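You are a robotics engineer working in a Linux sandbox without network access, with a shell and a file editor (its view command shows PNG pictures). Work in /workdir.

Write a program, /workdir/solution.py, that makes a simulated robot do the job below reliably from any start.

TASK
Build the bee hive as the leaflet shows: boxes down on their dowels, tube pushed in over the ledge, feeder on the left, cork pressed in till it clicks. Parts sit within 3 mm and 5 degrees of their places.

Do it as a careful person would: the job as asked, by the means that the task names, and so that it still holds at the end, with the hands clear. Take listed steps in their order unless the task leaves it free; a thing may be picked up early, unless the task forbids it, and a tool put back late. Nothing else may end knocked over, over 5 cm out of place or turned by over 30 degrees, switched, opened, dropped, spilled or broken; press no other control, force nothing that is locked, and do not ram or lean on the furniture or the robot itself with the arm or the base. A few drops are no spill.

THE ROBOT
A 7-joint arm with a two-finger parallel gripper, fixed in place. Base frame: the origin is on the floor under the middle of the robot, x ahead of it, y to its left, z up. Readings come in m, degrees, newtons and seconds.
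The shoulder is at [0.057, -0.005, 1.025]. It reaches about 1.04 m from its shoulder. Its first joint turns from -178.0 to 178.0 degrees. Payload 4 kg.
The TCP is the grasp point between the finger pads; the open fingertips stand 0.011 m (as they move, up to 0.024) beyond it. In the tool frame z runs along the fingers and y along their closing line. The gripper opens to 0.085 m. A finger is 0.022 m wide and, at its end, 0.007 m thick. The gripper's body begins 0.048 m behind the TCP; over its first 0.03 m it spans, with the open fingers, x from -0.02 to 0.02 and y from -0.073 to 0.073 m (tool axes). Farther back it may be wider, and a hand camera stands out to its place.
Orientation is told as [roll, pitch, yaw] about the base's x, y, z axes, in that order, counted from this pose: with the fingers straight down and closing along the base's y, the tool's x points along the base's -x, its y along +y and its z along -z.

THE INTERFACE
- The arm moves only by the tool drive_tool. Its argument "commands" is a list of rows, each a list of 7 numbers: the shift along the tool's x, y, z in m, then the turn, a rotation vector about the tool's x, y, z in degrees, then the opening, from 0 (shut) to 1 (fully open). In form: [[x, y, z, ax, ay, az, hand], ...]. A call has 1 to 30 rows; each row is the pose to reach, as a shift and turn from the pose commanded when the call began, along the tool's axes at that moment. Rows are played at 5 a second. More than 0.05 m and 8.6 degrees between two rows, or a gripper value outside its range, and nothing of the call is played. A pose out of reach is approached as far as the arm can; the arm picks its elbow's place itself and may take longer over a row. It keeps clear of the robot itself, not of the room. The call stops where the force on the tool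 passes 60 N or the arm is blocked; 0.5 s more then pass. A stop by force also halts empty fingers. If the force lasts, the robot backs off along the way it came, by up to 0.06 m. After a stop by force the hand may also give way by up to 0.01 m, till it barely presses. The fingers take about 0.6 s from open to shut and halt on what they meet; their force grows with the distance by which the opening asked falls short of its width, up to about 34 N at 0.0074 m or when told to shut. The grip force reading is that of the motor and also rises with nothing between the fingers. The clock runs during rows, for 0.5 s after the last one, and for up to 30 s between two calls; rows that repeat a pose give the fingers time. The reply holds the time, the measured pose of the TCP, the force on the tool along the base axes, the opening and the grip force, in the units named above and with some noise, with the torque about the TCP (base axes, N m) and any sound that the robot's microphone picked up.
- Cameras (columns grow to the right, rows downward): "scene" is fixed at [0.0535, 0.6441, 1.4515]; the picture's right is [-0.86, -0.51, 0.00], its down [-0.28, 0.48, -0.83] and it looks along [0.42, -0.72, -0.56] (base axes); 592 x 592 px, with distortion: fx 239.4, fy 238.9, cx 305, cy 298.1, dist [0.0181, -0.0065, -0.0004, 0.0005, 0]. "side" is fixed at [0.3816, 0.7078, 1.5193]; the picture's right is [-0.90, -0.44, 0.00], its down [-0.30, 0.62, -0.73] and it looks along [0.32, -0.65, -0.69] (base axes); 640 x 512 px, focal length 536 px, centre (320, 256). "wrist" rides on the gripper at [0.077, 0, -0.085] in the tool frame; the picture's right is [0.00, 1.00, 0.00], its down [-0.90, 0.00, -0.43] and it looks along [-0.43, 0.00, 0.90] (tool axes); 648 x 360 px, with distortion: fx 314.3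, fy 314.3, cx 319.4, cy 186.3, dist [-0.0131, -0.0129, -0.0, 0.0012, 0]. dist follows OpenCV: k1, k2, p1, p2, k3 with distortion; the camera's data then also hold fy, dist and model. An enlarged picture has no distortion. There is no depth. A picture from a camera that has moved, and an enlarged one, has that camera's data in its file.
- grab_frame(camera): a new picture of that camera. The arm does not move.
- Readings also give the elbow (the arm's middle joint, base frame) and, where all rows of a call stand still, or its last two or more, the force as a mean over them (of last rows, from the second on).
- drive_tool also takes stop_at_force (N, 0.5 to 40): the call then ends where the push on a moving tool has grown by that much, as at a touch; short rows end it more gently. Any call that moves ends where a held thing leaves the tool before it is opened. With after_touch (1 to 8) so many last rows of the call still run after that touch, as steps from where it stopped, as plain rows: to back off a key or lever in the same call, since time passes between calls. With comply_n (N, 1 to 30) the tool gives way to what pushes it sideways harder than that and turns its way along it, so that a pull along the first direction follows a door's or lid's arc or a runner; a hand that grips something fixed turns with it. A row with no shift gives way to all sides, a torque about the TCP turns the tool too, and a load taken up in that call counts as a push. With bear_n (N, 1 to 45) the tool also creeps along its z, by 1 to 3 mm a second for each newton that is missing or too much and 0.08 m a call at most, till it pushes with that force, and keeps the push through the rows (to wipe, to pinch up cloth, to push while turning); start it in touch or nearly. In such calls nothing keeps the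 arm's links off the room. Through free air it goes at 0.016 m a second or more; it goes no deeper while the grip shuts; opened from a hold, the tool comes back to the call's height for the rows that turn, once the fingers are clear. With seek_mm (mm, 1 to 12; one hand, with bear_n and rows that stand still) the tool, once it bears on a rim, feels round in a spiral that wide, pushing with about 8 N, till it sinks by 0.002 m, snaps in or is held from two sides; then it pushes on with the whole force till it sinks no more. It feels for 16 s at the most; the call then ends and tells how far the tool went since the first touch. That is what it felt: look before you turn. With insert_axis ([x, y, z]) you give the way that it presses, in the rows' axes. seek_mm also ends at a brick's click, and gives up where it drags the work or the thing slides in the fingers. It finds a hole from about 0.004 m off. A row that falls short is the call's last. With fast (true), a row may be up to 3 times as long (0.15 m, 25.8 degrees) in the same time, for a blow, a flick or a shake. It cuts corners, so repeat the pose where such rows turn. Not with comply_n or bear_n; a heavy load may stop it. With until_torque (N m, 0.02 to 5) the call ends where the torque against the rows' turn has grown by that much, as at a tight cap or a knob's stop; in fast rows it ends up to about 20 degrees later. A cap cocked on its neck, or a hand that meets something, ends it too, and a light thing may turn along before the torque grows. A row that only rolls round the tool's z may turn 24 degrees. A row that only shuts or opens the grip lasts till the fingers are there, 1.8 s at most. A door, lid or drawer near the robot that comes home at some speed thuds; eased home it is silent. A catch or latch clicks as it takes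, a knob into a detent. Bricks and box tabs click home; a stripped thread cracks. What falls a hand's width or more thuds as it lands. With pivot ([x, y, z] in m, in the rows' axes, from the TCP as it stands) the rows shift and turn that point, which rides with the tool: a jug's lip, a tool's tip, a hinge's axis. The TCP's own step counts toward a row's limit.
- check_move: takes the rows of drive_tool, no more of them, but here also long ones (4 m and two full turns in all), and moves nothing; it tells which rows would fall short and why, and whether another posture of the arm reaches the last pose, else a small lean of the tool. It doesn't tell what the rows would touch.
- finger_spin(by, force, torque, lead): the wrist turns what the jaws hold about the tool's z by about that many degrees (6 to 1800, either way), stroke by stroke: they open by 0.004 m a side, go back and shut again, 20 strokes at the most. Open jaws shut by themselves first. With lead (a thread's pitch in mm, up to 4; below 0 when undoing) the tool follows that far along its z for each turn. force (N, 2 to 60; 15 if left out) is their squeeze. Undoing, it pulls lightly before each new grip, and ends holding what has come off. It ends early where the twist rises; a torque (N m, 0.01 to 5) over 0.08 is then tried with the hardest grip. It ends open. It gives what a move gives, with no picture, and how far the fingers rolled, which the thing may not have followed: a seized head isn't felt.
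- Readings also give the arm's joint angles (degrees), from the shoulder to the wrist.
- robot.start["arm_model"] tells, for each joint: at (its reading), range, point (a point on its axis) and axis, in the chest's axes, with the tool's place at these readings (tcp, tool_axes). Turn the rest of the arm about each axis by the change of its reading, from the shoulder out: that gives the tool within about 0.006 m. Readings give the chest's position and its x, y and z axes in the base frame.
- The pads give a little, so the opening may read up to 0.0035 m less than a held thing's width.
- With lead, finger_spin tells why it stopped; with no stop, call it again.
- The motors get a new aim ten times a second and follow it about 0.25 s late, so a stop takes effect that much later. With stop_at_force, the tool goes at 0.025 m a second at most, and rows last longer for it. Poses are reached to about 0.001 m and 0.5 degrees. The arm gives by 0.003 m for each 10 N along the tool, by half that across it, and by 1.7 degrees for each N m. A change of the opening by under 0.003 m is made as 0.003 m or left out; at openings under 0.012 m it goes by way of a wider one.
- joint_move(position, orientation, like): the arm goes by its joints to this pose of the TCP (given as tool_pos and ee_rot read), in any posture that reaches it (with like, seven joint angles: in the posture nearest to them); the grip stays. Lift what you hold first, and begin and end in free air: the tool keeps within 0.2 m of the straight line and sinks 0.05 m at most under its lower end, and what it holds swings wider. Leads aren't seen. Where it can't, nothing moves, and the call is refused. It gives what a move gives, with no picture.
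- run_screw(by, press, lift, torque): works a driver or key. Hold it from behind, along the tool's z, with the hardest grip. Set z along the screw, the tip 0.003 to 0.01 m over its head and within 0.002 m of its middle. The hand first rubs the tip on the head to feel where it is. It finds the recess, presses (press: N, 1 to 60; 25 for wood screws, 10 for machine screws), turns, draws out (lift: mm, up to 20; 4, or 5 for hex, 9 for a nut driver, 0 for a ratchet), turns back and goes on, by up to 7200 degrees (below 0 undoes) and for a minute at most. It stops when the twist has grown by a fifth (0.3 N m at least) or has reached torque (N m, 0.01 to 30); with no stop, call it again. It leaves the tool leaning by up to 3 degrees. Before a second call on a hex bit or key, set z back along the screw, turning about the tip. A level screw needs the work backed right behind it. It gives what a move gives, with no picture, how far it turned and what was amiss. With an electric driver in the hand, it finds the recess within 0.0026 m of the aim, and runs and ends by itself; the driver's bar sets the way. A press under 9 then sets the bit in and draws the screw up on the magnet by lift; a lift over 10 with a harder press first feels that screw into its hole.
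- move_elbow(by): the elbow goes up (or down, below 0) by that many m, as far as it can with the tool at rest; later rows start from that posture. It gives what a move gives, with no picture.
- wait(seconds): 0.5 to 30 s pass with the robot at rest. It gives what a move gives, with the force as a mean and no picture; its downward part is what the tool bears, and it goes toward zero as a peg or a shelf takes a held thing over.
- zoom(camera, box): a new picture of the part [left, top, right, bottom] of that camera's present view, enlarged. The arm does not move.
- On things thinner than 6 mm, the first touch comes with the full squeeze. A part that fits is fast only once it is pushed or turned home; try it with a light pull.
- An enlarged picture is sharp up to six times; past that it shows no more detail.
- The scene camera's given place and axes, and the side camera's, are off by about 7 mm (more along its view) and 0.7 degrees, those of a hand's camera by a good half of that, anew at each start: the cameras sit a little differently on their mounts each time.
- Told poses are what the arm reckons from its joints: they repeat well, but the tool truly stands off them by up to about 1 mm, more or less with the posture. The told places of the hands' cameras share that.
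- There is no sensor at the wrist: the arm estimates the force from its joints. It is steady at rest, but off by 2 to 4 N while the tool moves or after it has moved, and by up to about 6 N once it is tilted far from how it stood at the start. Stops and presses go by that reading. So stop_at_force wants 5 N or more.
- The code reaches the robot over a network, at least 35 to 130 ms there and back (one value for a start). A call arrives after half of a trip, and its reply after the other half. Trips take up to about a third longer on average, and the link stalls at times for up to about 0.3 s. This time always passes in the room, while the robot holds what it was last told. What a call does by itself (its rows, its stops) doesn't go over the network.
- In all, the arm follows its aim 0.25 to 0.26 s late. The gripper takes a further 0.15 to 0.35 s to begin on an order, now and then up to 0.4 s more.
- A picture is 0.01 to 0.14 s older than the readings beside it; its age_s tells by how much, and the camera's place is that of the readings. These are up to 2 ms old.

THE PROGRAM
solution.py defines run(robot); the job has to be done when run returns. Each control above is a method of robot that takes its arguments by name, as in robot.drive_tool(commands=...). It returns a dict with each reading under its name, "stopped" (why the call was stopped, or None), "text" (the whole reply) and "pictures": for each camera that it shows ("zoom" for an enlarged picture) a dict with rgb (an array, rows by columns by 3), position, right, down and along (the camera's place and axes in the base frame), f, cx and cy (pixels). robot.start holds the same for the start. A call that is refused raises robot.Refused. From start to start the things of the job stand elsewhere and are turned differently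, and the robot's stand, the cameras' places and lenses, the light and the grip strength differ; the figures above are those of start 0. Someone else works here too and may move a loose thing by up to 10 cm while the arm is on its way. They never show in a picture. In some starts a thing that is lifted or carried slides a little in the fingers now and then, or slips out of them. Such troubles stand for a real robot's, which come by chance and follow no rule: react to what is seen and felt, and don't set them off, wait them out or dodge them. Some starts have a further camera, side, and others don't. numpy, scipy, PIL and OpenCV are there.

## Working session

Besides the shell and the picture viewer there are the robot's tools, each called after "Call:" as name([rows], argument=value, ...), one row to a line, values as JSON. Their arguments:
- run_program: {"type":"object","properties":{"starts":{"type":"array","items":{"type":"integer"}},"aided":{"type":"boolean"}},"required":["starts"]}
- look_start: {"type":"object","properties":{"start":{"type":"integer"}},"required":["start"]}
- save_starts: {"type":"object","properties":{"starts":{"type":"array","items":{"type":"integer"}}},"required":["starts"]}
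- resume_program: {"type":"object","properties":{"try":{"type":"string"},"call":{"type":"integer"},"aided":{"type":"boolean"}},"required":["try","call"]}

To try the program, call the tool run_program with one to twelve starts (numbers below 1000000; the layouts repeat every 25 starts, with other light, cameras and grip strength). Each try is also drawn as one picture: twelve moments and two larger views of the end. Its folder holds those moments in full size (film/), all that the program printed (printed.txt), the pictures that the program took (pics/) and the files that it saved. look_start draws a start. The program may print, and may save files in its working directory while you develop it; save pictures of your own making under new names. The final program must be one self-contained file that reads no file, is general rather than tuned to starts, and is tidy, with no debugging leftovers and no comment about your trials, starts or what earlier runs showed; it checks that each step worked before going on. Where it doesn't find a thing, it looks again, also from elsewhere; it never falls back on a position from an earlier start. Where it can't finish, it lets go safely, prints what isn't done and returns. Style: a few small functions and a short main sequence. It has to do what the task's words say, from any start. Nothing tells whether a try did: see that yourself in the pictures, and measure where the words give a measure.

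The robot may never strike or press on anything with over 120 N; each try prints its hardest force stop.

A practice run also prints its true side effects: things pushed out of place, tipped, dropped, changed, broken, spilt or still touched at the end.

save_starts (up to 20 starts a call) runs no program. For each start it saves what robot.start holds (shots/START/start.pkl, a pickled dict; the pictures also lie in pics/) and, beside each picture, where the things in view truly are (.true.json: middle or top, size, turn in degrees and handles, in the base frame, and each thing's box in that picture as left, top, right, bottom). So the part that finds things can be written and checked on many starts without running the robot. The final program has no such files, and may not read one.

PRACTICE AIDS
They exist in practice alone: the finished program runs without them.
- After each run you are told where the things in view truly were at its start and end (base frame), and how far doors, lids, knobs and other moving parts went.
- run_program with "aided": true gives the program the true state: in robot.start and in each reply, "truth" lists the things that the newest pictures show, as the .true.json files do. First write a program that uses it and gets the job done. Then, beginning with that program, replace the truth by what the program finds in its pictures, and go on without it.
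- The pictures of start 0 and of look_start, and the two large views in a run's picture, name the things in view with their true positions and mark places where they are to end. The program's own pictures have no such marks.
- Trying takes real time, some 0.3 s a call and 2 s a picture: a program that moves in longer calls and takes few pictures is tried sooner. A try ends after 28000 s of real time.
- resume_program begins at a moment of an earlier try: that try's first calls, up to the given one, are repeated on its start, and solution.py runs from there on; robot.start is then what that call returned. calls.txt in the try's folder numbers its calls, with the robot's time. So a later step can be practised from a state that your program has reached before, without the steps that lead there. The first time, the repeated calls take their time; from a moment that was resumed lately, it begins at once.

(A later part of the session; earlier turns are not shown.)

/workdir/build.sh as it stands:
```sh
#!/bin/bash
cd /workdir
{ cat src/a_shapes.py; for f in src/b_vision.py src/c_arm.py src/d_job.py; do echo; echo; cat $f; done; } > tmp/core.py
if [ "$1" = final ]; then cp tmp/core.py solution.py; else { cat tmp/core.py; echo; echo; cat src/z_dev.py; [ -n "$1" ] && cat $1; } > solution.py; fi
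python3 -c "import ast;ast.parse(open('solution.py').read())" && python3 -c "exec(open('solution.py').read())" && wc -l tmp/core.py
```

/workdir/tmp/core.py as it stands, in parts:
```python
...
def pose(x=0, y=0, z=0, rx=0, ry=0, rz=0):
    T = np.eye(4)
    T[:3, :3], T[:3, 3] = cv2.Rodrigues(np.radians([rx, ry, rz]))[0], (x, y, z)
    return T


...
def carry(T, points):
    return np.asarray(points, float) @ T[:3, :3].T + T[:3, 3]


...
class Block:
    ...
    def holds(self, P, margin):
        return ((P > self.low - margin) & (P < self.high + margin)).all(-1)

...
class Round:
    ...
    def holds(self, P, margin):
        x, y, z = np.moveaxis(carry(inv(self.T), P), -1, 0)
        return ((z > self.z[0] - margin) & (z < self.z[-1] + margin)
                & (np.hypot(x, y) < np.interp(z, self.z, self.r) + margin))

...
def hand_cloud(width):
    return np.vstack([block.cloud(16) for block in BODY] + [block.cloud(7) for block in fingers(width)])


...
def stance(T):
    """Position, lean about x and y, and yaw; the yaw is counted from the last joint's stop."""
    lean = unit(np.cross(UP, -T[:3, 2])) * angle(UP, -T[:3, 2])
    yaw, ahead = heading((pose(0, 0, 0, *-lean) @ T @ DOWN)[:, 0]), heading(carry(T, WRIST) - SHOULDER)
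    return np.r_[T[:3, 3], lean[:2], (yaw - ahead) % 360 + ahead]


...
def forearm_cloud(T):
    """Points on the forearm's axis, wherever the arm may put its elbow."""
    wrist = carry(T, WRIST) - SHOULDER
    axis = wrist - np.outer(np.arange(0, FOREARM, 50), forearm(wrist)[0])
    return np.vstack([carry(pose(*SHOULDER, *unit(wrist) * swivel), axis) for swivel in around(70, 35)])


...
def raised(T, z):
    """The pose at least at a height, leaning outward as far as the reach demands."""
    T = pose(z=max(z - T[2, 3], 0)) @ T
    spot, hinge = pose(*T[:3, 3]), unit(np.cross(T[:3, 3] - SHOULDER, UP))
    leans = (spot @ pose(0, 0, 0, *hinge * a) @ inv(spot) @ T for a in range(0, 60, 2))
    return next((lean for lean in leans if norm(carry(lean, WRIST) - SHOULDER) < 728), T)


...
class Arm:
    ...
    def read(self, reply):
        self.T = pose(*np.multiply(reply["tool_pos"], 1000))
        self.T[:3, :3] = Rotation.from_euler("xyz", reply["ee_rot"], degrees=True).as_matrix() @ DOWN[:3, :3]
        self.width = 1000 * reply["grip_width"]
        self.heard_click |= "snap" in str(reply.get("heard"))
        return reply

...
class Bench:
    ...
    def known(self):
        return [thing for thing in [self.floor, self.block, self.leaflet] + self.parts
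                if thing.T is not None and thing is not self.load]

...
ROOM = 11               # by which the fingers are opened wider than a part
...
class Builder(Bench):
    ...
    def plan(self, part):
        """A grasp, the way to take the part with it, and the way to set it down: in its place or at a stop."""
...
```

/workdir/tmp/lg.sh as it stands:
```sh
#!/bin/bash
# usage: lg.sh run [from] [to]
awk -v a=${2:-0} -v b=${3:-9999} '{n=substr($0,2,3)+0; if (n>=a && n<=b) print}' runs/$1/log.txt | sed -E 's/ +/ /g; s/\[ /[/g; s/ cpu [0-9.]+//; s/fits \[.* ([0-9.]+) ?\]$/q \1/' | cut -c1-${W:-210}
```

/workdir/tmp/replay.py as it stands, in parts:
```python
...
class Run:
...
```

Call:
run_program(starts=[100,101,102,103,104,105,106,107,108,109,110,111])

```text
start 100: the program ran to its end; ended at 774 s after 389 calls; force stops 0; side effects: none; picture: runs/022_start100/film.png
truly, at the start (base frame, m): blue nest box middle [0.596, 0.2, 0.77], turned 6.0 degrees; green brood box middle [0.793, 0.2, 0.77], turned 106.0 degrees; yellow honey box middle [0.616, -0.23, 0.763], turned 23.0 degrees; yellow honey box middle [0.908, -0.071, 0.763], turned -13.0 degrees; red hive lid middle [0.601, -0.442, 0.759], turned -73.0 degrees; syrup feeder middle [0.754, 0.426, 0.77], turned -166.0 degrees; bamboo entrance tube middle [0.535, 0.337, 0.75], turned -60.0 degrees; cork middle [0.617, 0.361, 0.755], turned -57.0 degrees
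truly, at the end (base frame, m): blue nest box middle [0.67, -0.01, 0.8], turned -90.0 degrees; green brood box middle [0.67, -0.01, 0.85], turned 90.0 degrees; yellow honey box middle [0.67, -0.01, 0.928], turned 90.0 degrees; yellow honey box middle [0.67, -0.011, 0.893], turned 90.0 degrees; red hive lid middle [0.67, -0.01, 0.959], turned -90.0 degrees; syrup feeder middle [0.67, 0.026, 0.974], turned -99.0 degrees; bamboo entrance tube middle [0.599, -0.01, 0.795], turned -90.0 degrees; cork middle [0.67, -0.046, 0.963], turned -146.0 degrees
lower honey box: the arm stopped short (stopped in row 4: the held thing left the tool; the commanded pose is now the measured one)
lid: the arm stopped short (stopped in row 7: the held thing left the tool; the commanded pose is now the measured one)
feeder: the arm stopped short (stopped in row 15: the held thing left the tool; the commanded pose is now the measured one)
feeder: the arm stopped short (stopped in row 6: the held thing left the tool; the commanded pose is now the measured one)
The hive is built.

start 101: the program ran to its end; ended at 635 s after 347 calls; force stops 0; side effects: none; picture: runs/022_start101/film.png
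truly, at the start (base frame, m): blue nest box middle [0.628, 0.206, 0.77], turned 92.0 degrees; green brood box middle [0.861, 0.221, 0.77], turned -136.0 degrees; yellow honey box middle [0.631, -0.13, 0.763], turned 2.0 degrees; yellow honey box middle [0.876, -0.119, 0.763], turned -12.0 degrees; red hive lid middle [0.649, -0.344, 0.759], turned 175.0 degrees; syrup feeder middle [0.607, 0.47, 0.77], turned 48.0 degrees; bamboo entrance tube middle [0.633, 0.396, 0.75], turned -71.0 degrees; cork middle [0.701, 0.343, 0.755], turned -133.0 degrees
truly, at the end (base frame, m): blue nest box middle [0.72, 0.04, 0.8], turned -90.0 degrees; green brood box middle [0.72, 0.04, 0.85], turned -90.0 degrees; yellow honey box middle [0.72, 0.04, 0.928], turned -90.0 degrees; yellow honey box middle [0.72, 0.04, 0.893], turned -90.0 degrees; red hive lid middle [0.72, 0.04, 0.959], turned -90.0 degrees; syrup feeder middle [0.72, 0.077, 0.974], turned 78.0 degrees; bamboo entrance tube middle [0.649, 0.04, 0.795], turned -107.0 degrees; cork middle [0.72, 0.004, 0.963], turned -110.0 degrees
entrance tube: it has been moved
entrance tube: it is not where it was
The hive is built.

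start 102: the program ran to its end; ended at 539 s after 281 calls; force stops 0; side effects: none; picture: runs/022_start102/film.png
truly, at the start (base frame, m): blue nest box middle [0.522, 0.223, 0.77], turned -92.0 degrees; green brood box middle [0.709, 0.208, 0.77], turned -86.0 degrees; yellow honey box middle [0.534, -0.199, 0.763], turned -83.0 degrees; yellow honey box middle [0.804, -0.171, 0.763], turned -140.0 degrees; red hive lid middle [0.604, -0.384, 0.759], turned -178.0 degrees; syrup feeder middle [0.784, 0.342, 0.77], turned 57.0 degrees; bamboo entrance tube middle [0.564, 0.343, 0.75], turned -105.0 degrees; cork middle [0.646, 0.445, 0.755], turned -118.0 degrees
truly, at the end (base frame, m): blue nest box middle [0.621, -0.01, 0.8], turned -90.0 degrees; green brood box middle [0.621, -0.01, 0.85], turned -90.0 degrees; yellow honey box middle [0.621, -0.01, 0.928], turned -90.0 degrees; yellow honey box middle [0.621, -0.01, 0.893], turned -90.0 degrees; red hive lid middle [0.621, -0.01, 0.959], turned -90.0 degrees; syrup feeder middle [0.621, 0.026, 0.974], turned -34.0 degrees; bamboo entrance tube middle [0.55, -0.01, 0.795], turned -88.0 degrees; cork middle [0.621, -0.046, 0.963], turned -109.0 degrees
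nest box: it has been moved
The hive is built.

start 103: the program ran to its end; ended at 179 s after 70 calls; force stops 0; side effects: none; picture: runs/022_start103/film.png
truly, at the start (base frame, m): blue nest box middle [0.565, 0.238, 0.77], turned 111.0 degrees; green brood box middle [0.794, 0.245, 0.77], turned 18.0 degrees; yellow honey box middle [0.573, -0.14, 0.763], turned -1.0 degrees; yellow honey box middle [0.81, -0.135, 0.763], turned 26.0 degrees; red hive lid middle [0.644, -0.42, 0.759], turned -59.0 degrees; syrup feeder middle [0.637, 0.448, 0.77], turned 56.0 degrees; bamboo entrance tube middle [0.541, 0.391, 0.75], turned -70.0 degrees; cork middle [0.613, 0.367, 0.755], turned -81.0 degrees; feeder block middle [0.72, 0.38, 0.751], turned -90.0 degrees
truly, at the end (base frame, m): blue nest box middle [0.612, 0.257, 0.77], turned 114.0 degrees; green brood box middle [0.794, 0.245, 0.77], turned 18.0 degrees; yellow honey box middle [0.573, -0.14, 0.763], turned -1.0 degrees; yellow honey box middle [0.81, -0.135, 0.763], turned 26.0 degrees; red hive lid middle [0.644, -0.42, 0.759], turned -59.0 degrees; syrup feeder middle [0.637, 0.448, 0.77], turned 56.0 degrees; bamboo entrance tube middle [0.541, 0.391, 0.75], turned -70.0 degrees; cork middle [0.613, 0.367, 0.755], turned -81.0 degrees
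nest box: it has been moved
nest box: its front can't be told
nest box: its front can't be told
nest box: its front can't be told
nest box: its front can't be told
nest box: its front can't be told
nest box: its front can't be told
nest box: its front can't be told
Not done: nest box, entrance tube, brood box, lower honey box, upper honey box, lid, cork, feeder, the cork's click

start 104: the program ran to its end; ended at 542 s after 292 calls; force stops 0; side effects: none; picture: runs/022_start104/film.png
truly, at the start (base frame, m): blue nest box middle [0.578, 0.266, 0.77], turned 5.0 degrees; green brood box middle [0.765, 0.275, 0.77], turned -81.0 degrees; yellow honey box middle [0.612, -0.104, 0.763], turned -83.0 degrees; yellow honey box middle [0.845, -0.144, 0.763], turned -9.0 degrees; red hive lid middle [0.642, -0.32, 0.759], turned -159.0 degrees; syrup feeder middle [0.729, 0.532, 0.77], turned -104.0 degrees; bamboo entrance tube middle [0.556, 0.456, 0.75], turned -117.0 degrees; cork middle [0.557, 0.396, 0.755], turned 39.0 degrees
truly, at the end (base frame, m): blue nest box middle [0.67, 0.09, 0.8], turned -90.0 degrees; green brood box middle [0.67, 0.09, 0.85], turned -90.0 degrees; yellow honey box middle [0.67, 0.09, 0.928], turned -90.0 degrees; yellow honey box middle [0.67, 0.09, 0.893], turned 90.0 degrees; red hive lid middle [0.67, 0.09, 0.959], turned -90.0 degrees; syrup feeder middle [0.671, 0.126, 0.974], turned -90.0 degrees; bamboo entrance tube middle [0.599, 0.09, 0.795], turned -88.0 degrees; cork middle [0.67, 0.054, 0.963], turned 53.0 degrees
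The hive is built.

start 105: the program ran to its end; ended at 570 s after 294 calls; force stops 0; side effects: none; picture: runs/022_start105/film.png
truly, at the start (base frame, m): blue nest box middle [0.522, 0.248, 0.77], turned 104.0 degrees; green brood box middle [0.704, 0.255, 0.77], turned -81.0 degrees; yellow honey box middle [0.542, -0.155, 0.763], turned -73.0 degrees; yellow honey box middle [0.834, 0.01, 0.763], turned 75.0 degrees; red hive lid middle [0.587, -0.372, 0.759], turned 93.0 degrees; syrup feeder middle [0.67, 0.38, 0.776], turned -90.0 degrees; bamboo entrance tube middle [0.524, 0.374, 0.75], turned -122.0 degrees; cork middle [0.705, 0.454, 0.755], turned -63.0 degrees
truly, at the end (base frame, m): blue nest box middle [0.621, 0.04, 0.8], turned -90.0 degrees; green brood box middle [0.62, 0.039, 0.85], turned -90.0 degrees; yellow honey box middle [0.619, 0.039, 0.928], turned -90.0 degrees; yellow honey box middle [0.62, 0.039, 0.893], turned 90.0 degrees; red hive lid middle [0.619, 0.04, 0.959], turned -90.0 degrees; syrup feeder middle [0.619, 0.076, 0.974], turned -119.0 degrees; bamboo entrance tube middle [0.55, 0.039, 0.795], turned -87.0 degrees; cork middle [0.619, 0.004, 0.963], turned -42.0 degrees
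nest box: it has been moved
The hive is built.

start 106: the program ran to its end; ended at 1133 s after 554 calls; force stops 0; side effects: hive tube on the floor; picture: runs/022_start106/film.png
truly, at the start (base frame, m): blue nest box middle [0.473, 0.229, 0.77], turned -77.0 degrees; green brood box middle [0.697, 0.232, 0.77], turned -87.0 degrees; yellow honey box middle [0.484, -0.163, 0.763], turned 102.0 degrees; yellow honey box middle [0.715, -0.125, 0.763], turned -16.0 degrees; red hive lid middle [0.633, -0.374, 0.759], turned 156.0 degrees; syrup feeder middle [0.504, 0.503, 0.77], turned -176.0 degrees; bamboo entrance tube middle [0.524, 0.423, 0.75], turned -97.0 degrees; cork middle [0.464, 0.39, 0.755], turned -101.0 degrees
truly, at the end (base frame, m): blue nest box middle [0.57, 0.04, 0.8], turned -90.0 degrees; green brood box middle [0.697, 0.232, 0.77], turned -87.0 degrees; yellow honey box middle [0.484, -0.163, 0.763], turned 102.0 degrees; yellow honey box middle [0.715, -0.125, 0.763], turned -16.0 degrees; red hive lid middle [0.633, -0.374, 0.759], turned 156.0 degrees; syrup feeder middle [0.504, 0.503, 0.77], turned -176.0 degrees; bamboo entrance tube middle [0.335, 0.116, 0.011], turned -18.0 degrees; cork middle [0.464, 0.39, 0.755], turned -101.0 degrees
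entrance tube: the arm stopped short (stopped in row 6: the held thing left the tool; the commanded pose is now the measured one)
entrance tube: not found: entrance tube
entrance tube: not found: entrance tube
entrance tube: not found: entrance tube
entrance tube: not found: entrance tube
entrance tube: not found: entrance tube
entrance tube: not found: entrance tube
entrance tube: not found: entrance tube
Not done: entrance tube, brood box, lower honey box, upper honey box, lid, cork, feeder, the cork's click

start 107: the program ran to its end; ended at 677 s after 344 calls; force stops 0; side effects: none; picture: runs/022_start107/film.png
truly, at the start (base frame, m): blue nest box middle [0.472, 0.306, 0.77], turned -114.0 degrees; green brood box middle [0.661, 0.273, 0.77], turned -97.0 degrees; yellow honey box middle [0.507, -0.138, 0.763], turned -81.0 degrees; yellow honey box middle [0.785, -0.029, 0.763], turned -106.0 degrees; red hive lid middle [0.502, -0.378, 0.759], turned 47.0 degrees; syrup feeder middle [0.629, 0.496, 0.77], turned 64.0 degrees; bamboo entrance tube middle [0.428, 0.462, 0.75], turned -102.0 degrees; cork middle [0.526, 0.436, 0.755], turned 163.0 degrees; feeder block middle [0.62, 0.43, 0.751], turned -90.0 degrees; leaflet middle [0.885, 0.292, 0.873], turned -87.0 degrees
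truly, at the end (base frame, m): blue nest box middle [0.57, 0.09, 0.8], turned -90.0 degrees; green brood box middle [0.57, 0.09, 0.85], turned -90.0 degrees; yellow honey box middle [0.57, 0.09, 0.928], turned -90.0 degrees; yellow honey box middle [0.57, 0.09, 0.893], turned -90.0 degrees; red hive lid middle [0.57, 0.09, 0.959], turned -90.0 degrees; syrup feeder middle [0.57, 0.126, 0.974], turned 79.0 degrees; bamboo entrance tube middle [0.499, 0.089, 0.795], turned -87.0 degrees; cork middle [0.57, 0.054, 0.963], turned -177.0 degrees
brood box: it has been moved
brood box: its front can't be told
brood box: its front can't be told
brood box: it can't be made out in the fingers
The hive is built.

start 108: the program ran to its end; ended at 605 s after 317 calls; force stops 0; side effects: none; picture: runs/022_start108/film.png
truly, at the start (base frame, m): blue nest box middle [0.515, 0.322, 0.77], turned -84.0 degrees; green brood box middle [0.774, 0.268, 0.77], turned 45.0 degrees; yellow honey box middle [0.57, -0.125, 0.763], turned 77.0 degrees; yellow honey box middle [0.851, 0.027, 0.763], turned 71.0 degrees; red hive lid middle [0.697, -0.329, 0.759], turned 48.0 degrees; syrup feeder middle [0.754, 0.484, 0.77], turned -60.0 degrees; bamboo entrance tube middle [0.524, 0.431, 0.75], turned -93.0 degrees; cork middle [0.476, 0.53, 0.755], turned 78.0 degrees
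truly, at the end (base frame, m): blue nest box middle [0.62, 0.09, 0.8], turned -90.0 degrees; green brood box middle [0.62, 0.09, 0.85], turned 90.0 degrees; yellow honey box middle [0.62, 0.09, 0.928], turned 90.0 degrees; yellow honey box middle [0.62, 0.091, 0.893], turned 90.0 degrees; red hive lid middle [0.62, 0.09, 0.959], turned -90.0 degrees; syrup feeder middle [0.621, 0.127, 0.974], turned -133.0 degrees; bamboo entrance tube middle [0.55, 0.09, 0.795], turned -87.0 degrees; cork middle [0.62, 0.054, 0.963], turned 80.0 degrees
lid: the arm stopped short (stopped in row 12: the held thing left the tool; the commanded pose is now the measured one)
lid: the arm stopped short (stopped in row 7: the held thing left the tool; the commanded pose is now the measured one)
The hive is built.

start 109: the program ran to its end; ended at 631 s after 329 calls; force stops 0; side effects: none; picture: runs/022_start109/film.png
truly, at the start (base frame, m): blue nest box middle [0.463, 0.307, 0.77], turned -1.0 degrees; green brood box middle [0.666, 0.26, 0.77], turned -104.0 degrees; yellow honey box middle [0.539, -0.175, 0.763], turned -92.0 degrees; yellow honey box middle [0.784, -0.032, 0.763], turned -129.0 degrees; red hive lid middle [0.572, -0.399, 0.759], turned 134.0 degrees; syrup feeder middle [0.705, 0.402, 0.757], turned -151.0 degrees; bamboo entrance tube middle [0.428, 0.455, 0.75], turned -80.0 degrees; cork middle [0.527, 0.462, 0.755], turned 111.0 degrees
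truly, at the end (base frame, m): blue nest box middle [0.57, 0.09, 0.8], turned -90.0 degrees; green brood box middle [0.569, 0.091, 0.85], turned -90.0 degrees; yellow honey box middle [0.57, 0.09, 0.928], turned -90.0 degrees; yellow honey box middle [0.57, 0.091, 0.893], turned -90.0 degrees; red hive lid middle [0.57, 0.09, 0.959], turned -90.0 degrees; syrup feeder middle [0.57, 0.126, 0.974], turned -164.0 degrees; bamboo entrance tube middle [0.499, 0.09, 0.795], turned -87.0 degrees; cork middle [0.569, 0.054, 0.963], turned 126.0 degrees
The hive is built.

start 110: the program ran to its end; ended at 518 s after 279 calls; force stops 0; side effects: none; picture: runs/022_start110/film.png
truly, at the start (base frame, m): blue nest box middle [0.529, 0.316, 0.77], turned 82.0 degrees; green brood box middle [0.706, 0.347, 0.77], turned -90.0 degrees; yellow honey box middle [0.561, -0.071, 0.763], turned -163.0 degrees; yellow honey box middle [0.769, 0.02, 0.763], turned 159.0 degrees; red hive lid middle [0.657, -0.361, 0.759], turned -38.0 degrees; syrup feeder middle [0.722, 0.56, 0.77], turned 12.0 degrees; bamboo entrance tube middle [0.48, 0.459, 0.75], turned -104.0 degrees; cork middle [0.61, 0.517, 0.755], turned -102.0 degrees
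truly, at the end (base frame, m): blue nest box middle [0.62, 0.14, 0.8], turned -90.0 degrees; green brood box middle [0.62, 0.14, 0.85], turned -90.0 degrees; yellow honey box middle [0.62, 0.14, 0.928], turned -90.0 degrees; yellow honey box middle [0.62, 0.14, 0.893], turned -90.0 degrees; red hive lid middle [0.619, 0.14, 0.959], turned -90.0 degrees; syrup feeder middle [0.619, 0.177, 0.974], turned 27.0 degrees; bamboo entrance tube middle [0.549, 0.139, 0.795], turned -88.0 degrees; cork middle [0.619, 0.104, 0.963], turned -65.0 degrees
The hive is built.

start 111: the program ran to its end; ended at 552 s after 295 calls; force stops 0; side effects: none; picture: runs/022_start111/film.png
truly, at the start (base frame, m): blue nest box middle [0.53, 0.258, 0.77], turned -91.0 degrees; green brood box middle [0.788, 0.187, 0.77], turned -65.0 degrees; yellow honey box middle [0.539, -0.176, 0.763], turned -176.0 degrees; yellow honey box middle [0.86, -0.123, 0.763], turned 119.0 degrees; red hive lid middle [0.589, -0.397, 0.759], turned -94.0 degrees; syrup feeder middle [0.638, 0.324, 0.77], turned 104.0 degrees; bamboo entrance tube middle [0.535, 0.361, 0.75], turned -85.0 degrees; cork middle [0.634, 0.471, 0.755], turned 157.0 degrees; feeder block middle [0.67, 0.38, 0.751], turned -90.0 degrees
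truly, at the end (base frame, m): blue nest box middle [0.621, 0.04, 0.8], turned -90.0 degrees; green brood box middle [0.62, 0.04, 0.85], turned 90.0 degrees; yellow honey box middle [0.62, 0.04, 0.928], turned -90.0 degrees; yellow honey box middle [0.62, 0.04, 0.893], turned 90.0 degrees; red hive lid middle [0.62, 0.04, 0.959], turned -90.0 degrees; syrup feeder middle [0.62, 0.077, 0.974], turned 133.0 degrees; bamboo entrance tube middle [0.55, 0.039, 0.795], turned -88.0 degrees; cork middle [0.62, 0.004, 0.963], turned 141.0 degrees
lower honey box: it has been moved
The hive is built.
```

```bash
cd /workdir; ls runs/022_start103/pics | tr '\n' ' '; tail -45 runs/022_start103/calls.txt | cut -c1-200; python3 - <<'E'
import cv2,glob,numpy as np
fs=sorted(glob.glob('runs/022_start103/pics/*_zoom.png'))
ims=[cv2.imread(f) for f in fs[-10:]]
print(fs[-10:], ims[0].shape)
ims=ims[:6]
cv2.imwrite('tmp/a.png',np.vstack([np.hstack(ims[i:i+2]) for i in range(0,6,2)]))
E
```

```text
000_scene.json 000_scene.png 000_side.json 000_side.png 000_wrist.json 000_wrist.png 005_zoom.json 005_zoom.png 006_zoom.json 006_zoom.png 008_zoom.json 008_zoom.png 009_zoom.json 009_zoom.png 014_zoom.json 014_zoom.png 018_zoom.json 018_zoom.png 021_zoom.json 021_zoom.png 026_zoom.json 026_zoom.png 030_zoom.json 030_zoom.png 034_zoom.json 034_zoom.png 035_zoom.json 035_zoom.png 036_zoom.json 036_zoom.png 037_zoom.json 037_zoom.png 039_zoom.json 039_zoom.png 040_zoom.json 040_zoom.png 041_zoom.json 041_zoom.png 043_zoom.json 043_zoom.png 044_zoom.json 044_zoom.png 046_zoom.json 046_zoom.png 048_zoom.json 048_zoom.png 049_zoom.json 049_zoom.png 054_zoom.json 054_zoom.png 055_zoom.json 055_zoom.png 062_zoom.json 062_zoom.png 068_zoom.json 068_zoom.png 072_zoom.json 072_zoom.png 076_zoom.json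 076_zoom.png 080_zoom.json 080_zoom.png 083_zoom.json 083_zoom.png 087_zoom.json 087_zoom.png 091_zoom.json 091_zoom.png 26 53.7 s zoom
27 53.8 s zoom
28 57.3 s zoom
29 59.3 s zoom
30 61.5 s zoom
31 63.6 s zoom
32 67.2 s zoom
33 70.9 s zoom
34 74.4 s zoom
35 79.8 s zoom
36 82.8 s zoom
37 86.1 s zoom
38 90.3 s drive_tool
39 91.5 s drive_tool
40 91.6 s zoom
41 96.3 s zoom
42 101.4 s drive_tool
43 104.7 s drive_tool
44 105.9 s drive_tool
45 107.1 s drive_tool
46 107.2 s zoom
47 108.8 s drive_tool
48 112.0 s drive_tool
49 113.2 s drive_tool
50 115.0 s drive_tool
51 115.1 s zoom
52 122.5 s drive_tool
53 123.7 s drive_tool
54 123.7 s zoom
55 133.9 s drive_tool
56 135.1 s drive_tool
57 135.2 s zoom
58 142.4 s drive_tool
59 143.6 s drive_tool
60 143.7 s zoom
61 149.9 s drive_tool
62 150.0 s zoom
63 157.9 s drive_tool
64 159.1 s drive_tool
65 159.1 s zoom
66 168.4 s drive_tool
67 169.6 s drive_tool
68 169.6 s zoom
69 178.0 s drive_tool
70 179.2 s drive_tool
['runs/022_start103/pics/054_zoom.png', 'runs/022_start103/pics/055_zoom.png', 'runs/022_start103/pics/062_zoom.png', 'runs/022_start103/pics/068_zoom.png', 'runs/022_start103/pics/072_zoom.png', 'runs/022_start103/pics/076_zoom.png', 'runs/022_start103/pics/080_zoom.png', 'runs/022_start103/pics/083_zoom.png', 'runs/022_start103/pics/087_zoom.png', 'runs/022_start103/pics/091_zoom.png'] (359, 648, 3)
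```

View /workdir/tmp/a.png

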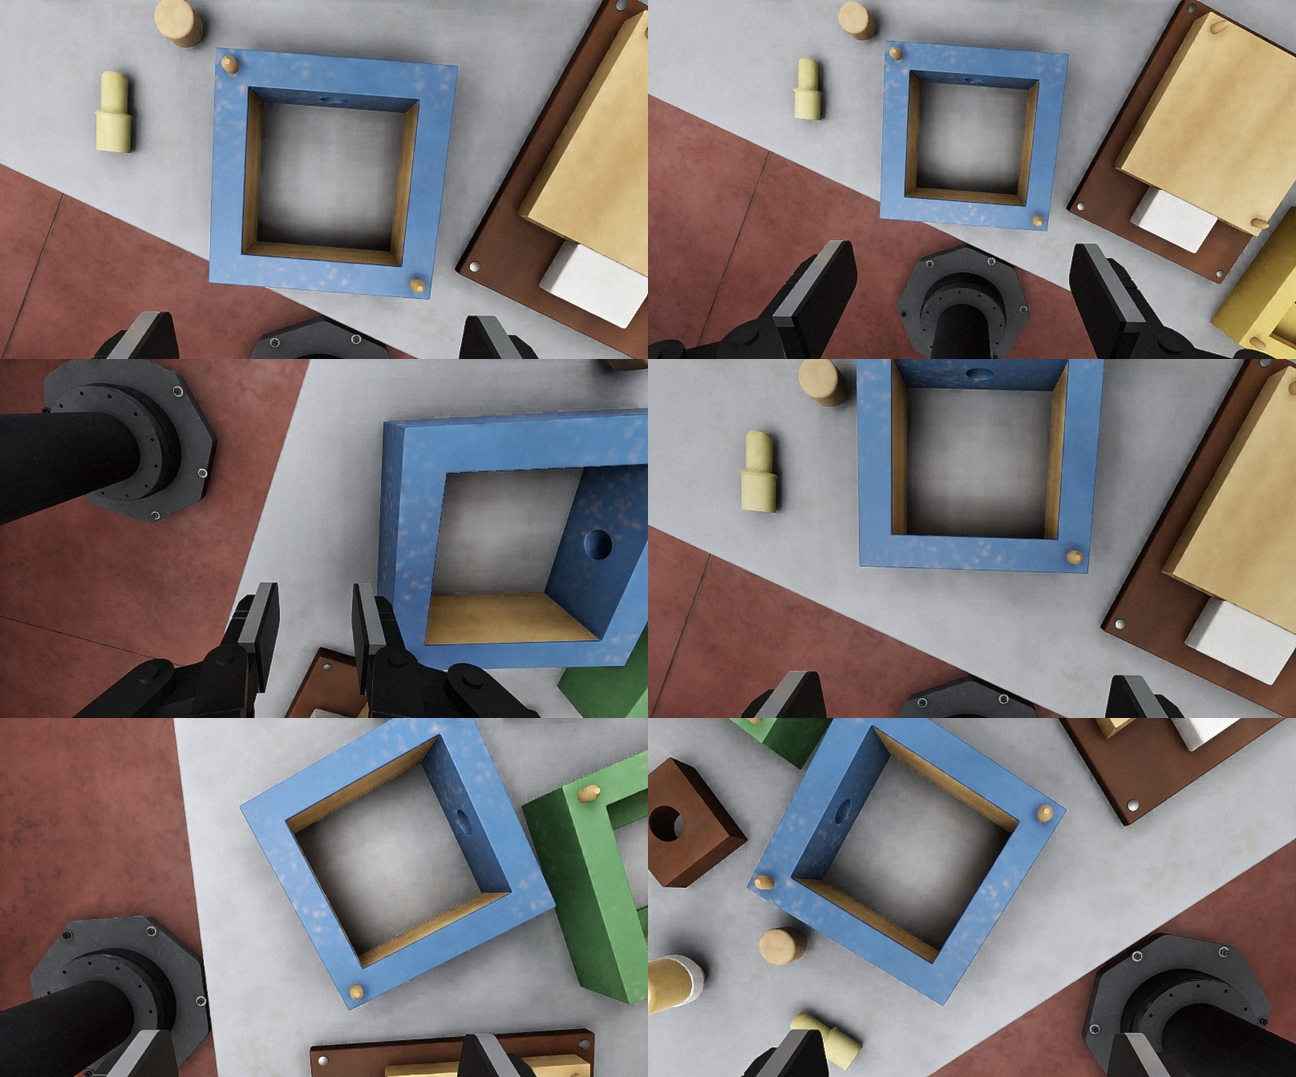

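```bash
cd /workdir; sed -n 60,100p runs/022_start106/calls.txt | cut -c1-160 | tr '\n' ';'; ls runs/022_start106/film | tr '\n' ' '; ls runs/022_start106/pics | grep png | sed -n 25,50p | tr '\n' ' '; cat runs/022_start106/printed.txt
```

```text
60 129.5 s drive_tool;61 131.1 s drive_tool;62 132.8 s drive_tool;63 134.0 s drive_tool;64 135.4 s drive_tool;65 136.6 s drive_tool;66 138.5 s drive_tool;67 138.6 s zoom;68 143.1 s drive_tool;69 145.1 s drive_tool;70 145.2 s zoom;71 147.3 s zoom;72 150.9 s drive_tool;73 152.3 s drive_tool;74 153.5 s drive_tool;75 154.7 s drive_tool;76 154.8 s zoom;77 157.7 s drive_tool;78 158.9 s drive_tool;79 160.5 s drive_tool;80 161.9 s drive_tool;81 164.3 s drive_tool;82 165.6 s drive_tool;83 167.3 s drive_tool;84 168.4 s drive_tool;85 171.2 s drive_tool;86 172.4 s drive_tool;87 174.6 s drive_tool;88 174.7 s zoom;89 175.1 s zoom;90 176.8 s zoom;91 178.7 s zoom;92 186.7 s drive_tool;93 187.9 s drive_tool;94 188.0 s zoom;95 188.4 s zoom;96 190.2 s zoom;97 200.9 s drive_tool;98 202.1 s drive_tool;99 202.2 s zoom;100 202.6 s zoom;00_0s.png 01_44s.png 02_82s.png 03_130s.png 04_187s.png 05_274s.png 06_350s.png 07_504s.png 08_691s.png 09_854s.png 10_1000s.png 11_1133s.png 052_zoom.png 056_zoom.png 057_zoom.png 064_zoom.png 074_zoom.png 076_zoom.png 086_zoom.png 090_zoom.png 091_zoom.png 097_zoom.png 111_zoom.png 112_zoom.png 113_zoom.png 114_zoom.png 118_zoom.png 119_zoom.png 120_zoom.png 124_zoom.png 125_zoom.png 126_zoom.png 127_zoom.png 128_zoom.png 129_zoom.png 130_zoom.png 131_zoom.png 135_zoom.png entrance tube: the arm stopped short (stopped in row 6: the held thing left the tool; the commanded pose is now the measured one)
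entrance tube: not found: entrance tube
entrance tube: not found: entrance tube
entrance tube: not found: entrance tube
entrance tube: not found: entrance tube
entrance tube: not found: entrance tube
entrance tube: not found: entrance tube
entrance tube: not found: entrance tube
Not done: entrance tube, brood box, lower honey box, upper honey box, lid, cork, feeder, the cork's click
```

View /workdir/runs/022_start106/film.png

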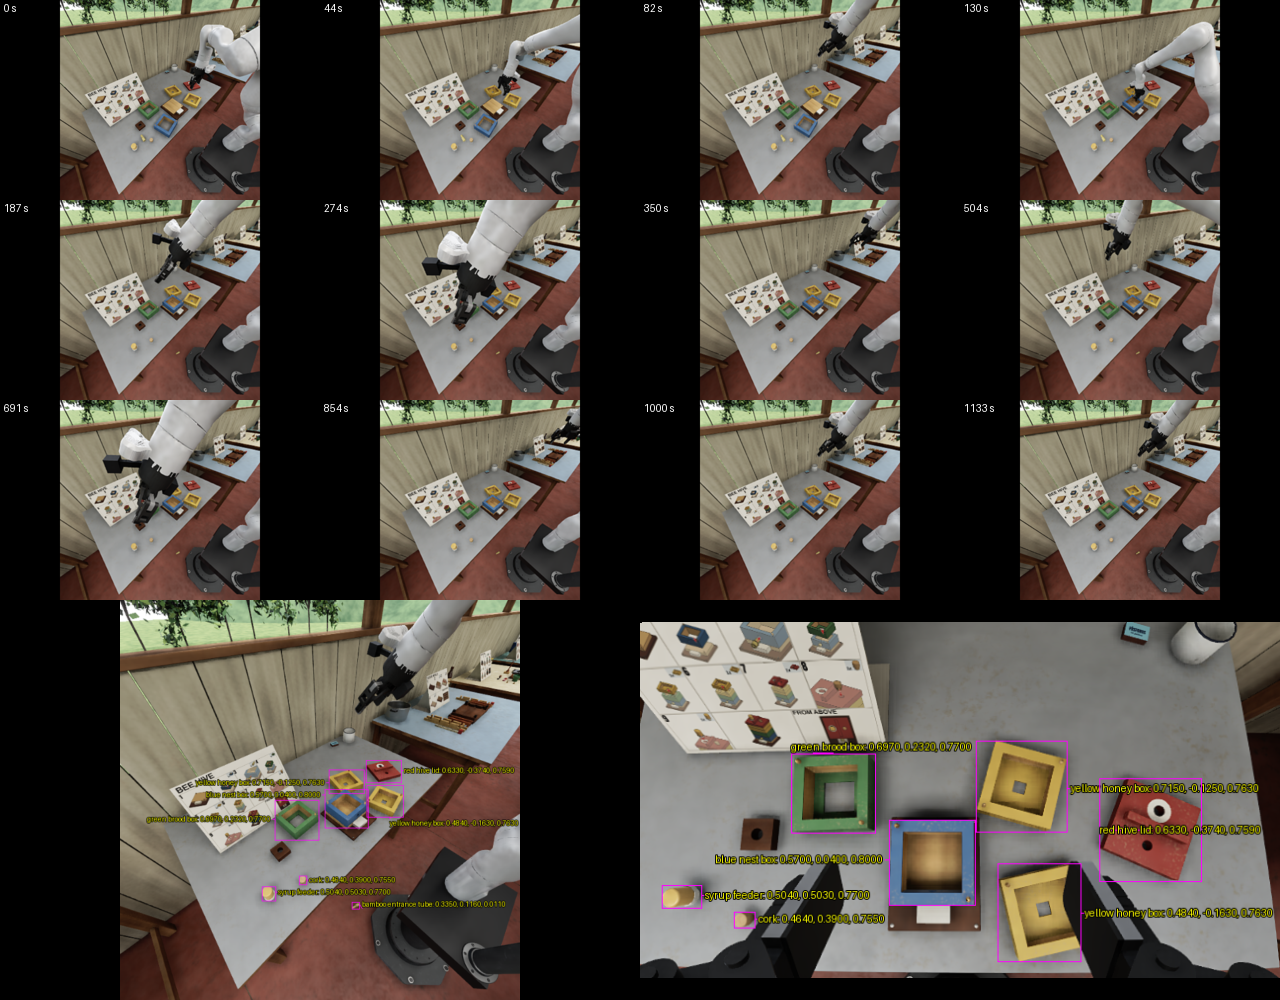

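```bash
cd /workdir; python3 - <<'E'
import cv2,glob,numpy as np
d='runs/021_start56/'
fs=['v460_scan','v461_identify','v466_identify','v469_face','v521_identify','v524_face']
ims=[cv2.resize(cv2.imread(d+f+'.jpg'),(648,360)) for f in fs]
cv2.imwrite('tmp/a.png',np.vstack([np.hstack(ims[i:i+2]) for i in range(0,6,2)]))
E
W=230 tmp/lg.sh 021_start56 517 | head -30
```

```text
[517 1142] recognise feeder [712. 77.] level 740 0.00
[517 1142] recognise feeder [645. 69.] level 870 0.00
[517 1142] recognise feeder [609. 64.] level 940 0.51
[517 1142] recognise feeder [599. 63.] level 959 0.36
[517 1142] locate TROUBLE it is not where it was q 0.97
[521 1149] recognise feeder [602. 197.] level 740 0.76
[521 1149] recognise feeder [592. 124.] level 959 0.35
[524 1160] recognise feeder [589. 200.] level 740 0.82
[524 1160] locate feeder at [562.08 212.7 760.23 14.93 90.97 -14.88] off goal [-5.93 139.03 -183.13 15.14 90.82 -14.84] err [-0.55 -0.02 2.25] yawerr -175.4 tilt 92 q 0.94
[525 1160] check_neighbours [] fits []
[525 1160] plan feeder final True grasp 5 w34 pick 17.8 [611. 196. 769. 10. 30. 161.] place 37.4 [564. 65. 995. 52. -30. 240.] fits []
[526 1166] pick TROUBLE there is no free way fits []
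[530 1176] recognise feeder [591. 203.] level 740 0.77
[530 1176] locate feeder at [561.43 211.49 758.52 14.32 89.22 -14.31] off goal [-6.58 137.83 -184.85 14.53 89.06 -14.27] err [-1.08 -0.89 1.48] yawerr 176.7 tilt 92 q 0.84
[531 1176] check_neighbours [] fits []
[531 1176] plan feeder final True grasp 5 w34 pick 18.3 [610. 195. 769. 9. 29. 342.] place 37.5 [569. 85. 995. -60. -0. 270.] fits []
[532 1182] pick TROUBLE there is no free way fits []
```

View /workdir/tmp/a.png

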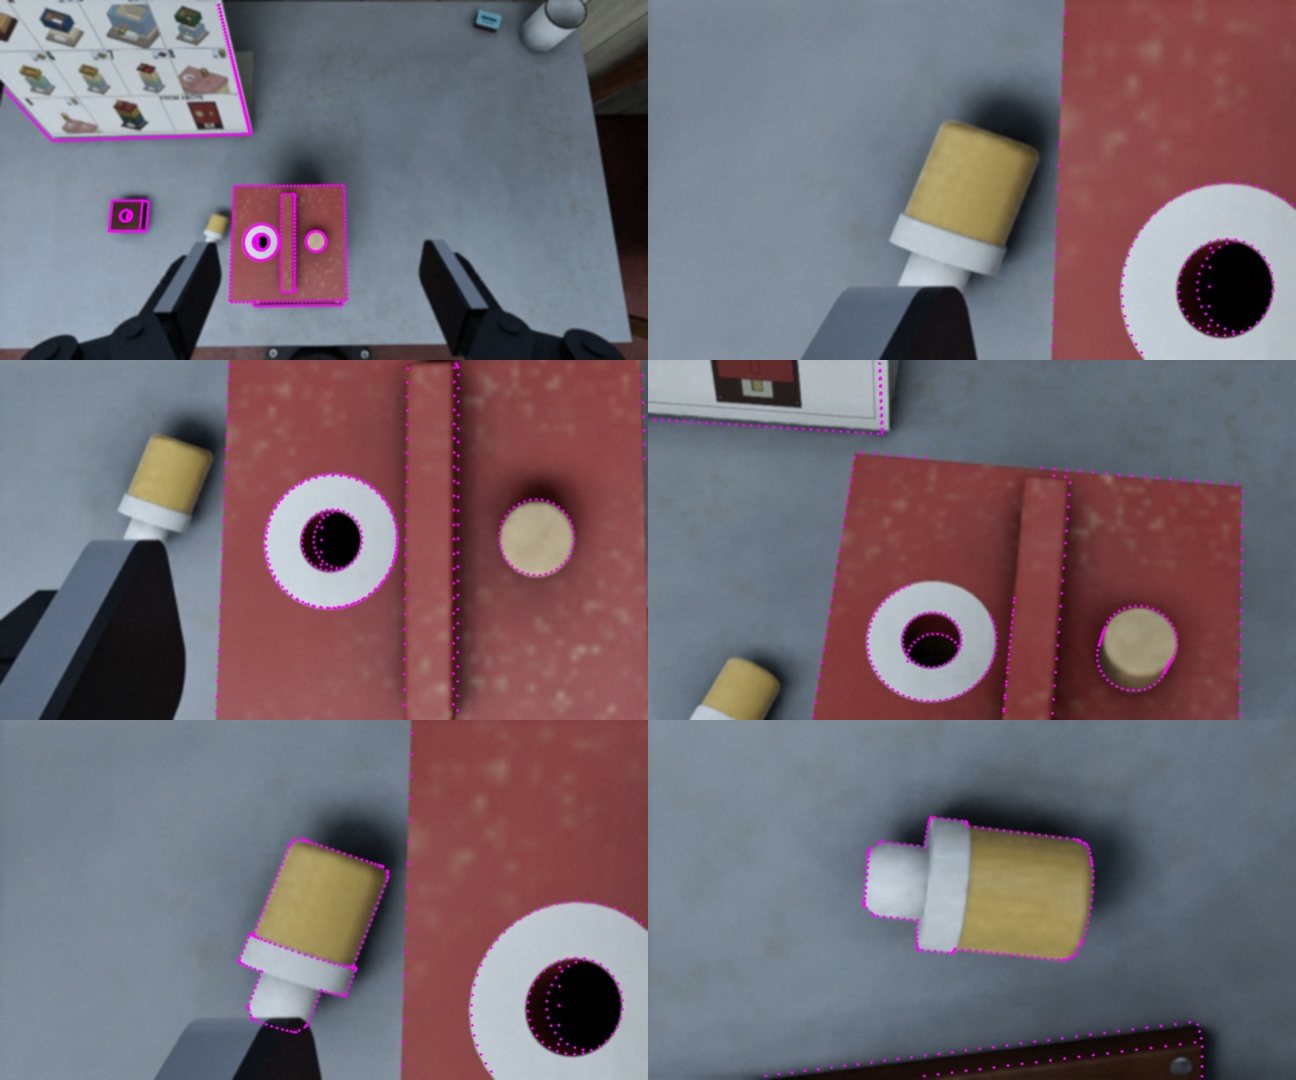

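```bash
cd /workdir; cat > tmp/t56.py <<'E'
exec(open('tmp/replay.py').read())
r=Run('runs/021_start56')
m=r.shots[525]
class Rb:
    start=dict(tool_pos=[0.4,0,1],ee_rot=[0,0,0],grip_width=0.085)
b=Builder(Rb())
for t in [b.floor,b.block,b.leaflet]+b.parts: t.T=m['things'][t.name]
b.table=m['table']; b.arm.T=m['tool']
p=b.parts[-1]
for q in b.parts[:-1]: q.loose=False
g,(c,tool,spun),(c2,goal,final)=b.plan(p)
print(stance(tool),stance(b.arm.T))
goal=tool@pose(z=-50); cloud=hand_cloud(g.width+ROOM)
for z in range(0,420,20):
    T=raised(goal,goal[2,3]+z)
    hits=[t.name for t in b.known() if t.shape.holds(carry(inv(t.T)@T,cloud),0).any()]
    hf=[t.name for t in b.known() if t.shape.holds(carry(inv(t.T),forearm_cloud(T)),50).any()]
    print(z,stance(T).round(),hits,hf)
E
python3 tmp/t56.py
```

```text
[610.99 196.   769.25  10.08  30.2  161.02] [597.1  249.   918.4  -18.75   3.07 260.7 ]
0 [636. 188. 812.  11.  26. 162.] [] []
20 [636. 188. 832.  12.  25. 162.] [] []
40 [636. 188. 852.  12.  25. 162.] ['lid'] []
60 [636. 188. 872.  12.  25. 162.] ['lid'] []
80 [636. 188. 892.  12.  23. 162.] ['lid'] []
100 [636. 188. 912.  12.  23. 162.] ['lid'] []
120 [636. 188. 932.  13.  21. 163.] [] []
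140 [636. 188. 952.  13.  21. 163.] [] []
160 [636. 188. 972.  13.  19. 163.] [] []
180 [636. 188. 992.  14.  17. 163.] [] []
200 [ 636.  188. 1012.   14.   15.  164.] [] []
220 [ 636.  188. 1032.   15.   14.  164.] [] []
240 [ 636.  188. 1052.   15.   12.  164.] [] []
260 [ 636.  188. 1072.   16.   10.  165.] [] []
280 [ 636.  188. 1092.   17.    8.  165.] [] []
300 [ 636.  188. 1112.   17.    6.  165.] [] []
320 [ 636.  188. 1132.   18.    4.  166.] [] []
340 [ 636.  188. 1152.   19.    1.  166.] [] []
360 [ 636.  188. 1172.   20.   -1.  167.] [] []
380 [ 636.  188. 1192.   20.   -3.  167.] [] []
400 [ 636.  188. 1212.   22.   -7.  168.] [] []
```

```bash
cd /workdir; ls runs | sed 's/_start.*//' | sort | uniq -c | tr '\n' ' '; echo; for d in runs/0{09,10,11,12,13,14,15,16,17,18,19,20,22}_*; do grep -H -e "left the tool" -e "slipped out" $d/printed.txt 2>/dev/null; done | sed -E 's/runs.//; s/.printed.txt//; s/the arm stopped short .stopped //; s/: the held.*//' | awk -F: '{c[$2]++} END{for(k in c) print k, c[k]}';  for d in runs/0*; do grep -H -e "tube.*left the tool" -e "tube.*slipped out" $d/printed.txt 2>/dev/null; done | cut -c1-110
```

```text
      1 002       1 004       1 005       1 006      10 007       2 008       4 009       3 010       1 011       1 012       4 013       1 014       1 015       3 016       8 017       1 018      12 019      12 020      10 021      12 022 
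feeder 3
entrance tube 3
lid 10
cork 8
nest box 1
lower honey box 3
runs/013_start9/printed.txt:entrance tube: the arm stopped short (stopped in row 5: the held thing left the to
runs/016_start9/printed.txt:entrance tube: the arm stopped short (stopped in row 12: the held thing left the t
runs/022_start106/printed.txt:entrance tube: the arm stopped short (stopped in row 6: the held thing left the 
```

```bash
cd /workdir; cp -r src tmp/src_v3; cp solution.py tmp/final_v3.py; python3 - <<'E'
import cv2,glob,numpy as np
fs=sorted(glob.glob('runs/022_start107/pics/*_zoom.png'))
sel=[]
for f in fs:
    im=cv2.imread(f); h=cv2.cvtColor(im,cv2.COLOR_BGR2HSV)
    g=((h[...,0]>40)&(h[...,0]<80)&(h[...,1]>60)).mean()
    if g>0.08: sel.append(f)
print(sel)
ims=[]
for f in sel[1:17]:
    im=cv2.resize(cv2.imread(f),(324,180)); cv2.putText(im,f[-12:-9],(3,15),0,0.5,(0,0,255),2); ims.append(im)
ims+= [0*ims[0]]*(-len(ims)%4)
cv2.imwrite('tmp/a.png',np.vstack([np.hstack(ims[i:i+4]) for i in range(0,len(ims),4)]))
E
```

```text
['runs/022_start107/pics/019_zoom.png', 'runs/022_start107/pics/037_zoom.png', 'runs/022_start107/pics/038_zoom.png', 'runs/022_start107/pics/129_zoom.png', 'runs/022_start107/pics/130_zoom.png', 'runs/022_start107/pics/136_zoom.png', 'runs/022_start107/pics/142_zoom.png', 'runs/022_start107/pics/146_zoom.png', 'runs/022_start107/pics/149_zoom.png', 'runs/022_start107/pics/157_zoom.png', 'runs/022_start107/pics/165_zoom.png', 'runs/022_start107/pics/179_zoom.png', 'runs/022_start107/pics/180_zoom.png', 'runs/022_start107/pics/186_zoom.png', 'runs/022_start107/pics/194_zoom.png', 'runs/022_start107/pics/197_zoom.png', 'runs/022_start107/pics/204_zoom.png']
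```

View /workdir/tmp/a.png

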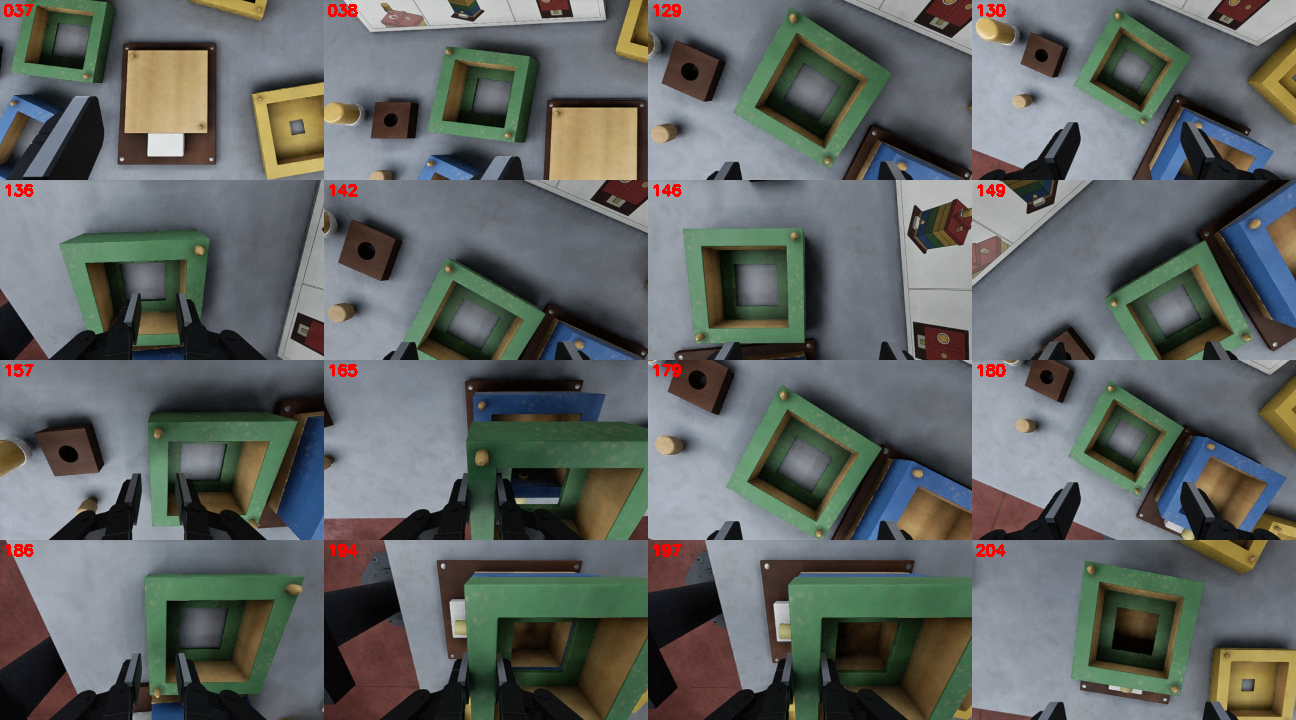

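```bash
cd /workdir; ./build.sh
```

```text
1047 tmp/core.py
```

Call:
run_program(starts=[107,106], aided=true)

```text
start 107: the program ran to its end; ended at 579 s after 300 calls; force stops 0; side effects: none; picture: runs/023_start107/film.png
truly, at the start (base frame, m): blue nest box middle [0.472, 0.306, 0.77], turned -114.0 degrees; green brood box middle [0.661, 0.273, 0.77], turned -97.0 degrees; yellow honey box middle [0.507, -0.138, 0.763], turned -81.0 degrees; yellow honey box middle [0.785, -0.029, 0.763], turned -106.0 degrees; red hive lid middle [0.502, -0.378, 0.759], turned 47.0 degrees; syrup feeder middle [0.629, 0.496, 0.77], turned 64.0 degrees; bamboo entrance tube middle [0.428, 0.462, 0.75], turned -102.0 degrees; cork middle [0.526, 0.436, 0.755], turned 163.0 degrees; feeder block middle [0.62, 0.43, 0.751], turned -90.0 degrees; leaflet middle [0.885, 0.292, 0.873], turned -87.0 degrees
truly, at the end (base frame, m): blue nest box middle [0.57, 0.09, 0.8], turned -90.0 degrees; green brood box middle [0.57, 0.09, 0.85], turned -90.0 degrees; yellow honey box middle [0.571, 0.09, 0.928], turned -90.0 degrees; yellow honey box middle [0.571, 0.09, 0.893], turned -90.0 degrees; red hive lid middle [0.57, 0.09, 0.959], turned -90.0 degrees; syrup feeder middle [0.571, 0.126, 0.974], turned 79.0 degrees; bamboo entrance tube middle [0.5, 0.09, 0.795], turned -88.0 degrees; cork middle [0.57, 0.054, 0.963], turned -179.0 degrees
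The hive is built.
built 8 calls 300 time 578.6 cpu 149

start 106: the program ran to its end; ended at 619 s after 327 calls; force stops 0; side effects: none; picture: runs/023_start106/film.png
truly, at the start (base frame, m): blue nest box middle [0.473, 0.229, 0.77], turned -77.0 degrees; green brood box middle [0.697, 0.232, 0.77], turned -87.0 degrees; yellow honey box middle [0.484, -0.163, 0.763], turned 102.0 degrees; yellow honey box middle [0.715, -0.125, 0.763], turned -16.0 degrees; red hive lid middle [0.633, -0.374, 0.759], turned 156.0 degrees; syrup feeder middle [0.504, 0.503, 0.77], turned -176.0 degrees; bamboo entrance tube middle [0.524, 0.423, 0.75], turned -97.0 degrees; cork middle [0.464, 0.39, 0.755], turned -101.0 degrees
truly, at the end (base frame, m): blue nest box middle [0.57, 0.04, 0.8], turned -90.0 degrees; green brood box middle [0.571, 0.04, 0.85], turned -90.0 degrees; yellow honey box middle [0.571, 0.04, 0.928], turned 90.0 degrees; yellow honey box middle [0.571, 0.04, 0.893], turned -90.0 degrees; red hive lid middle [0.57, 0.04, 0.959], turned -90.0 degrees; syrup feeder middle [0.57, 0.077, 0.974], turned -151.0 degrees; bamboo entrance tube middle [0.5, 0.039, 0.795], turned -87.0 degrees; cork middle [0.571, 0.004, 0.963], turned -83.0 degrees
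upper honey box: it has been moved
lid: the arm stopped short (stopped in row 8: the held thing left the tool; the commanded pose is now the measured one)
The hive is built.
built 8 calls 327 time 619.3 cpu 160
```

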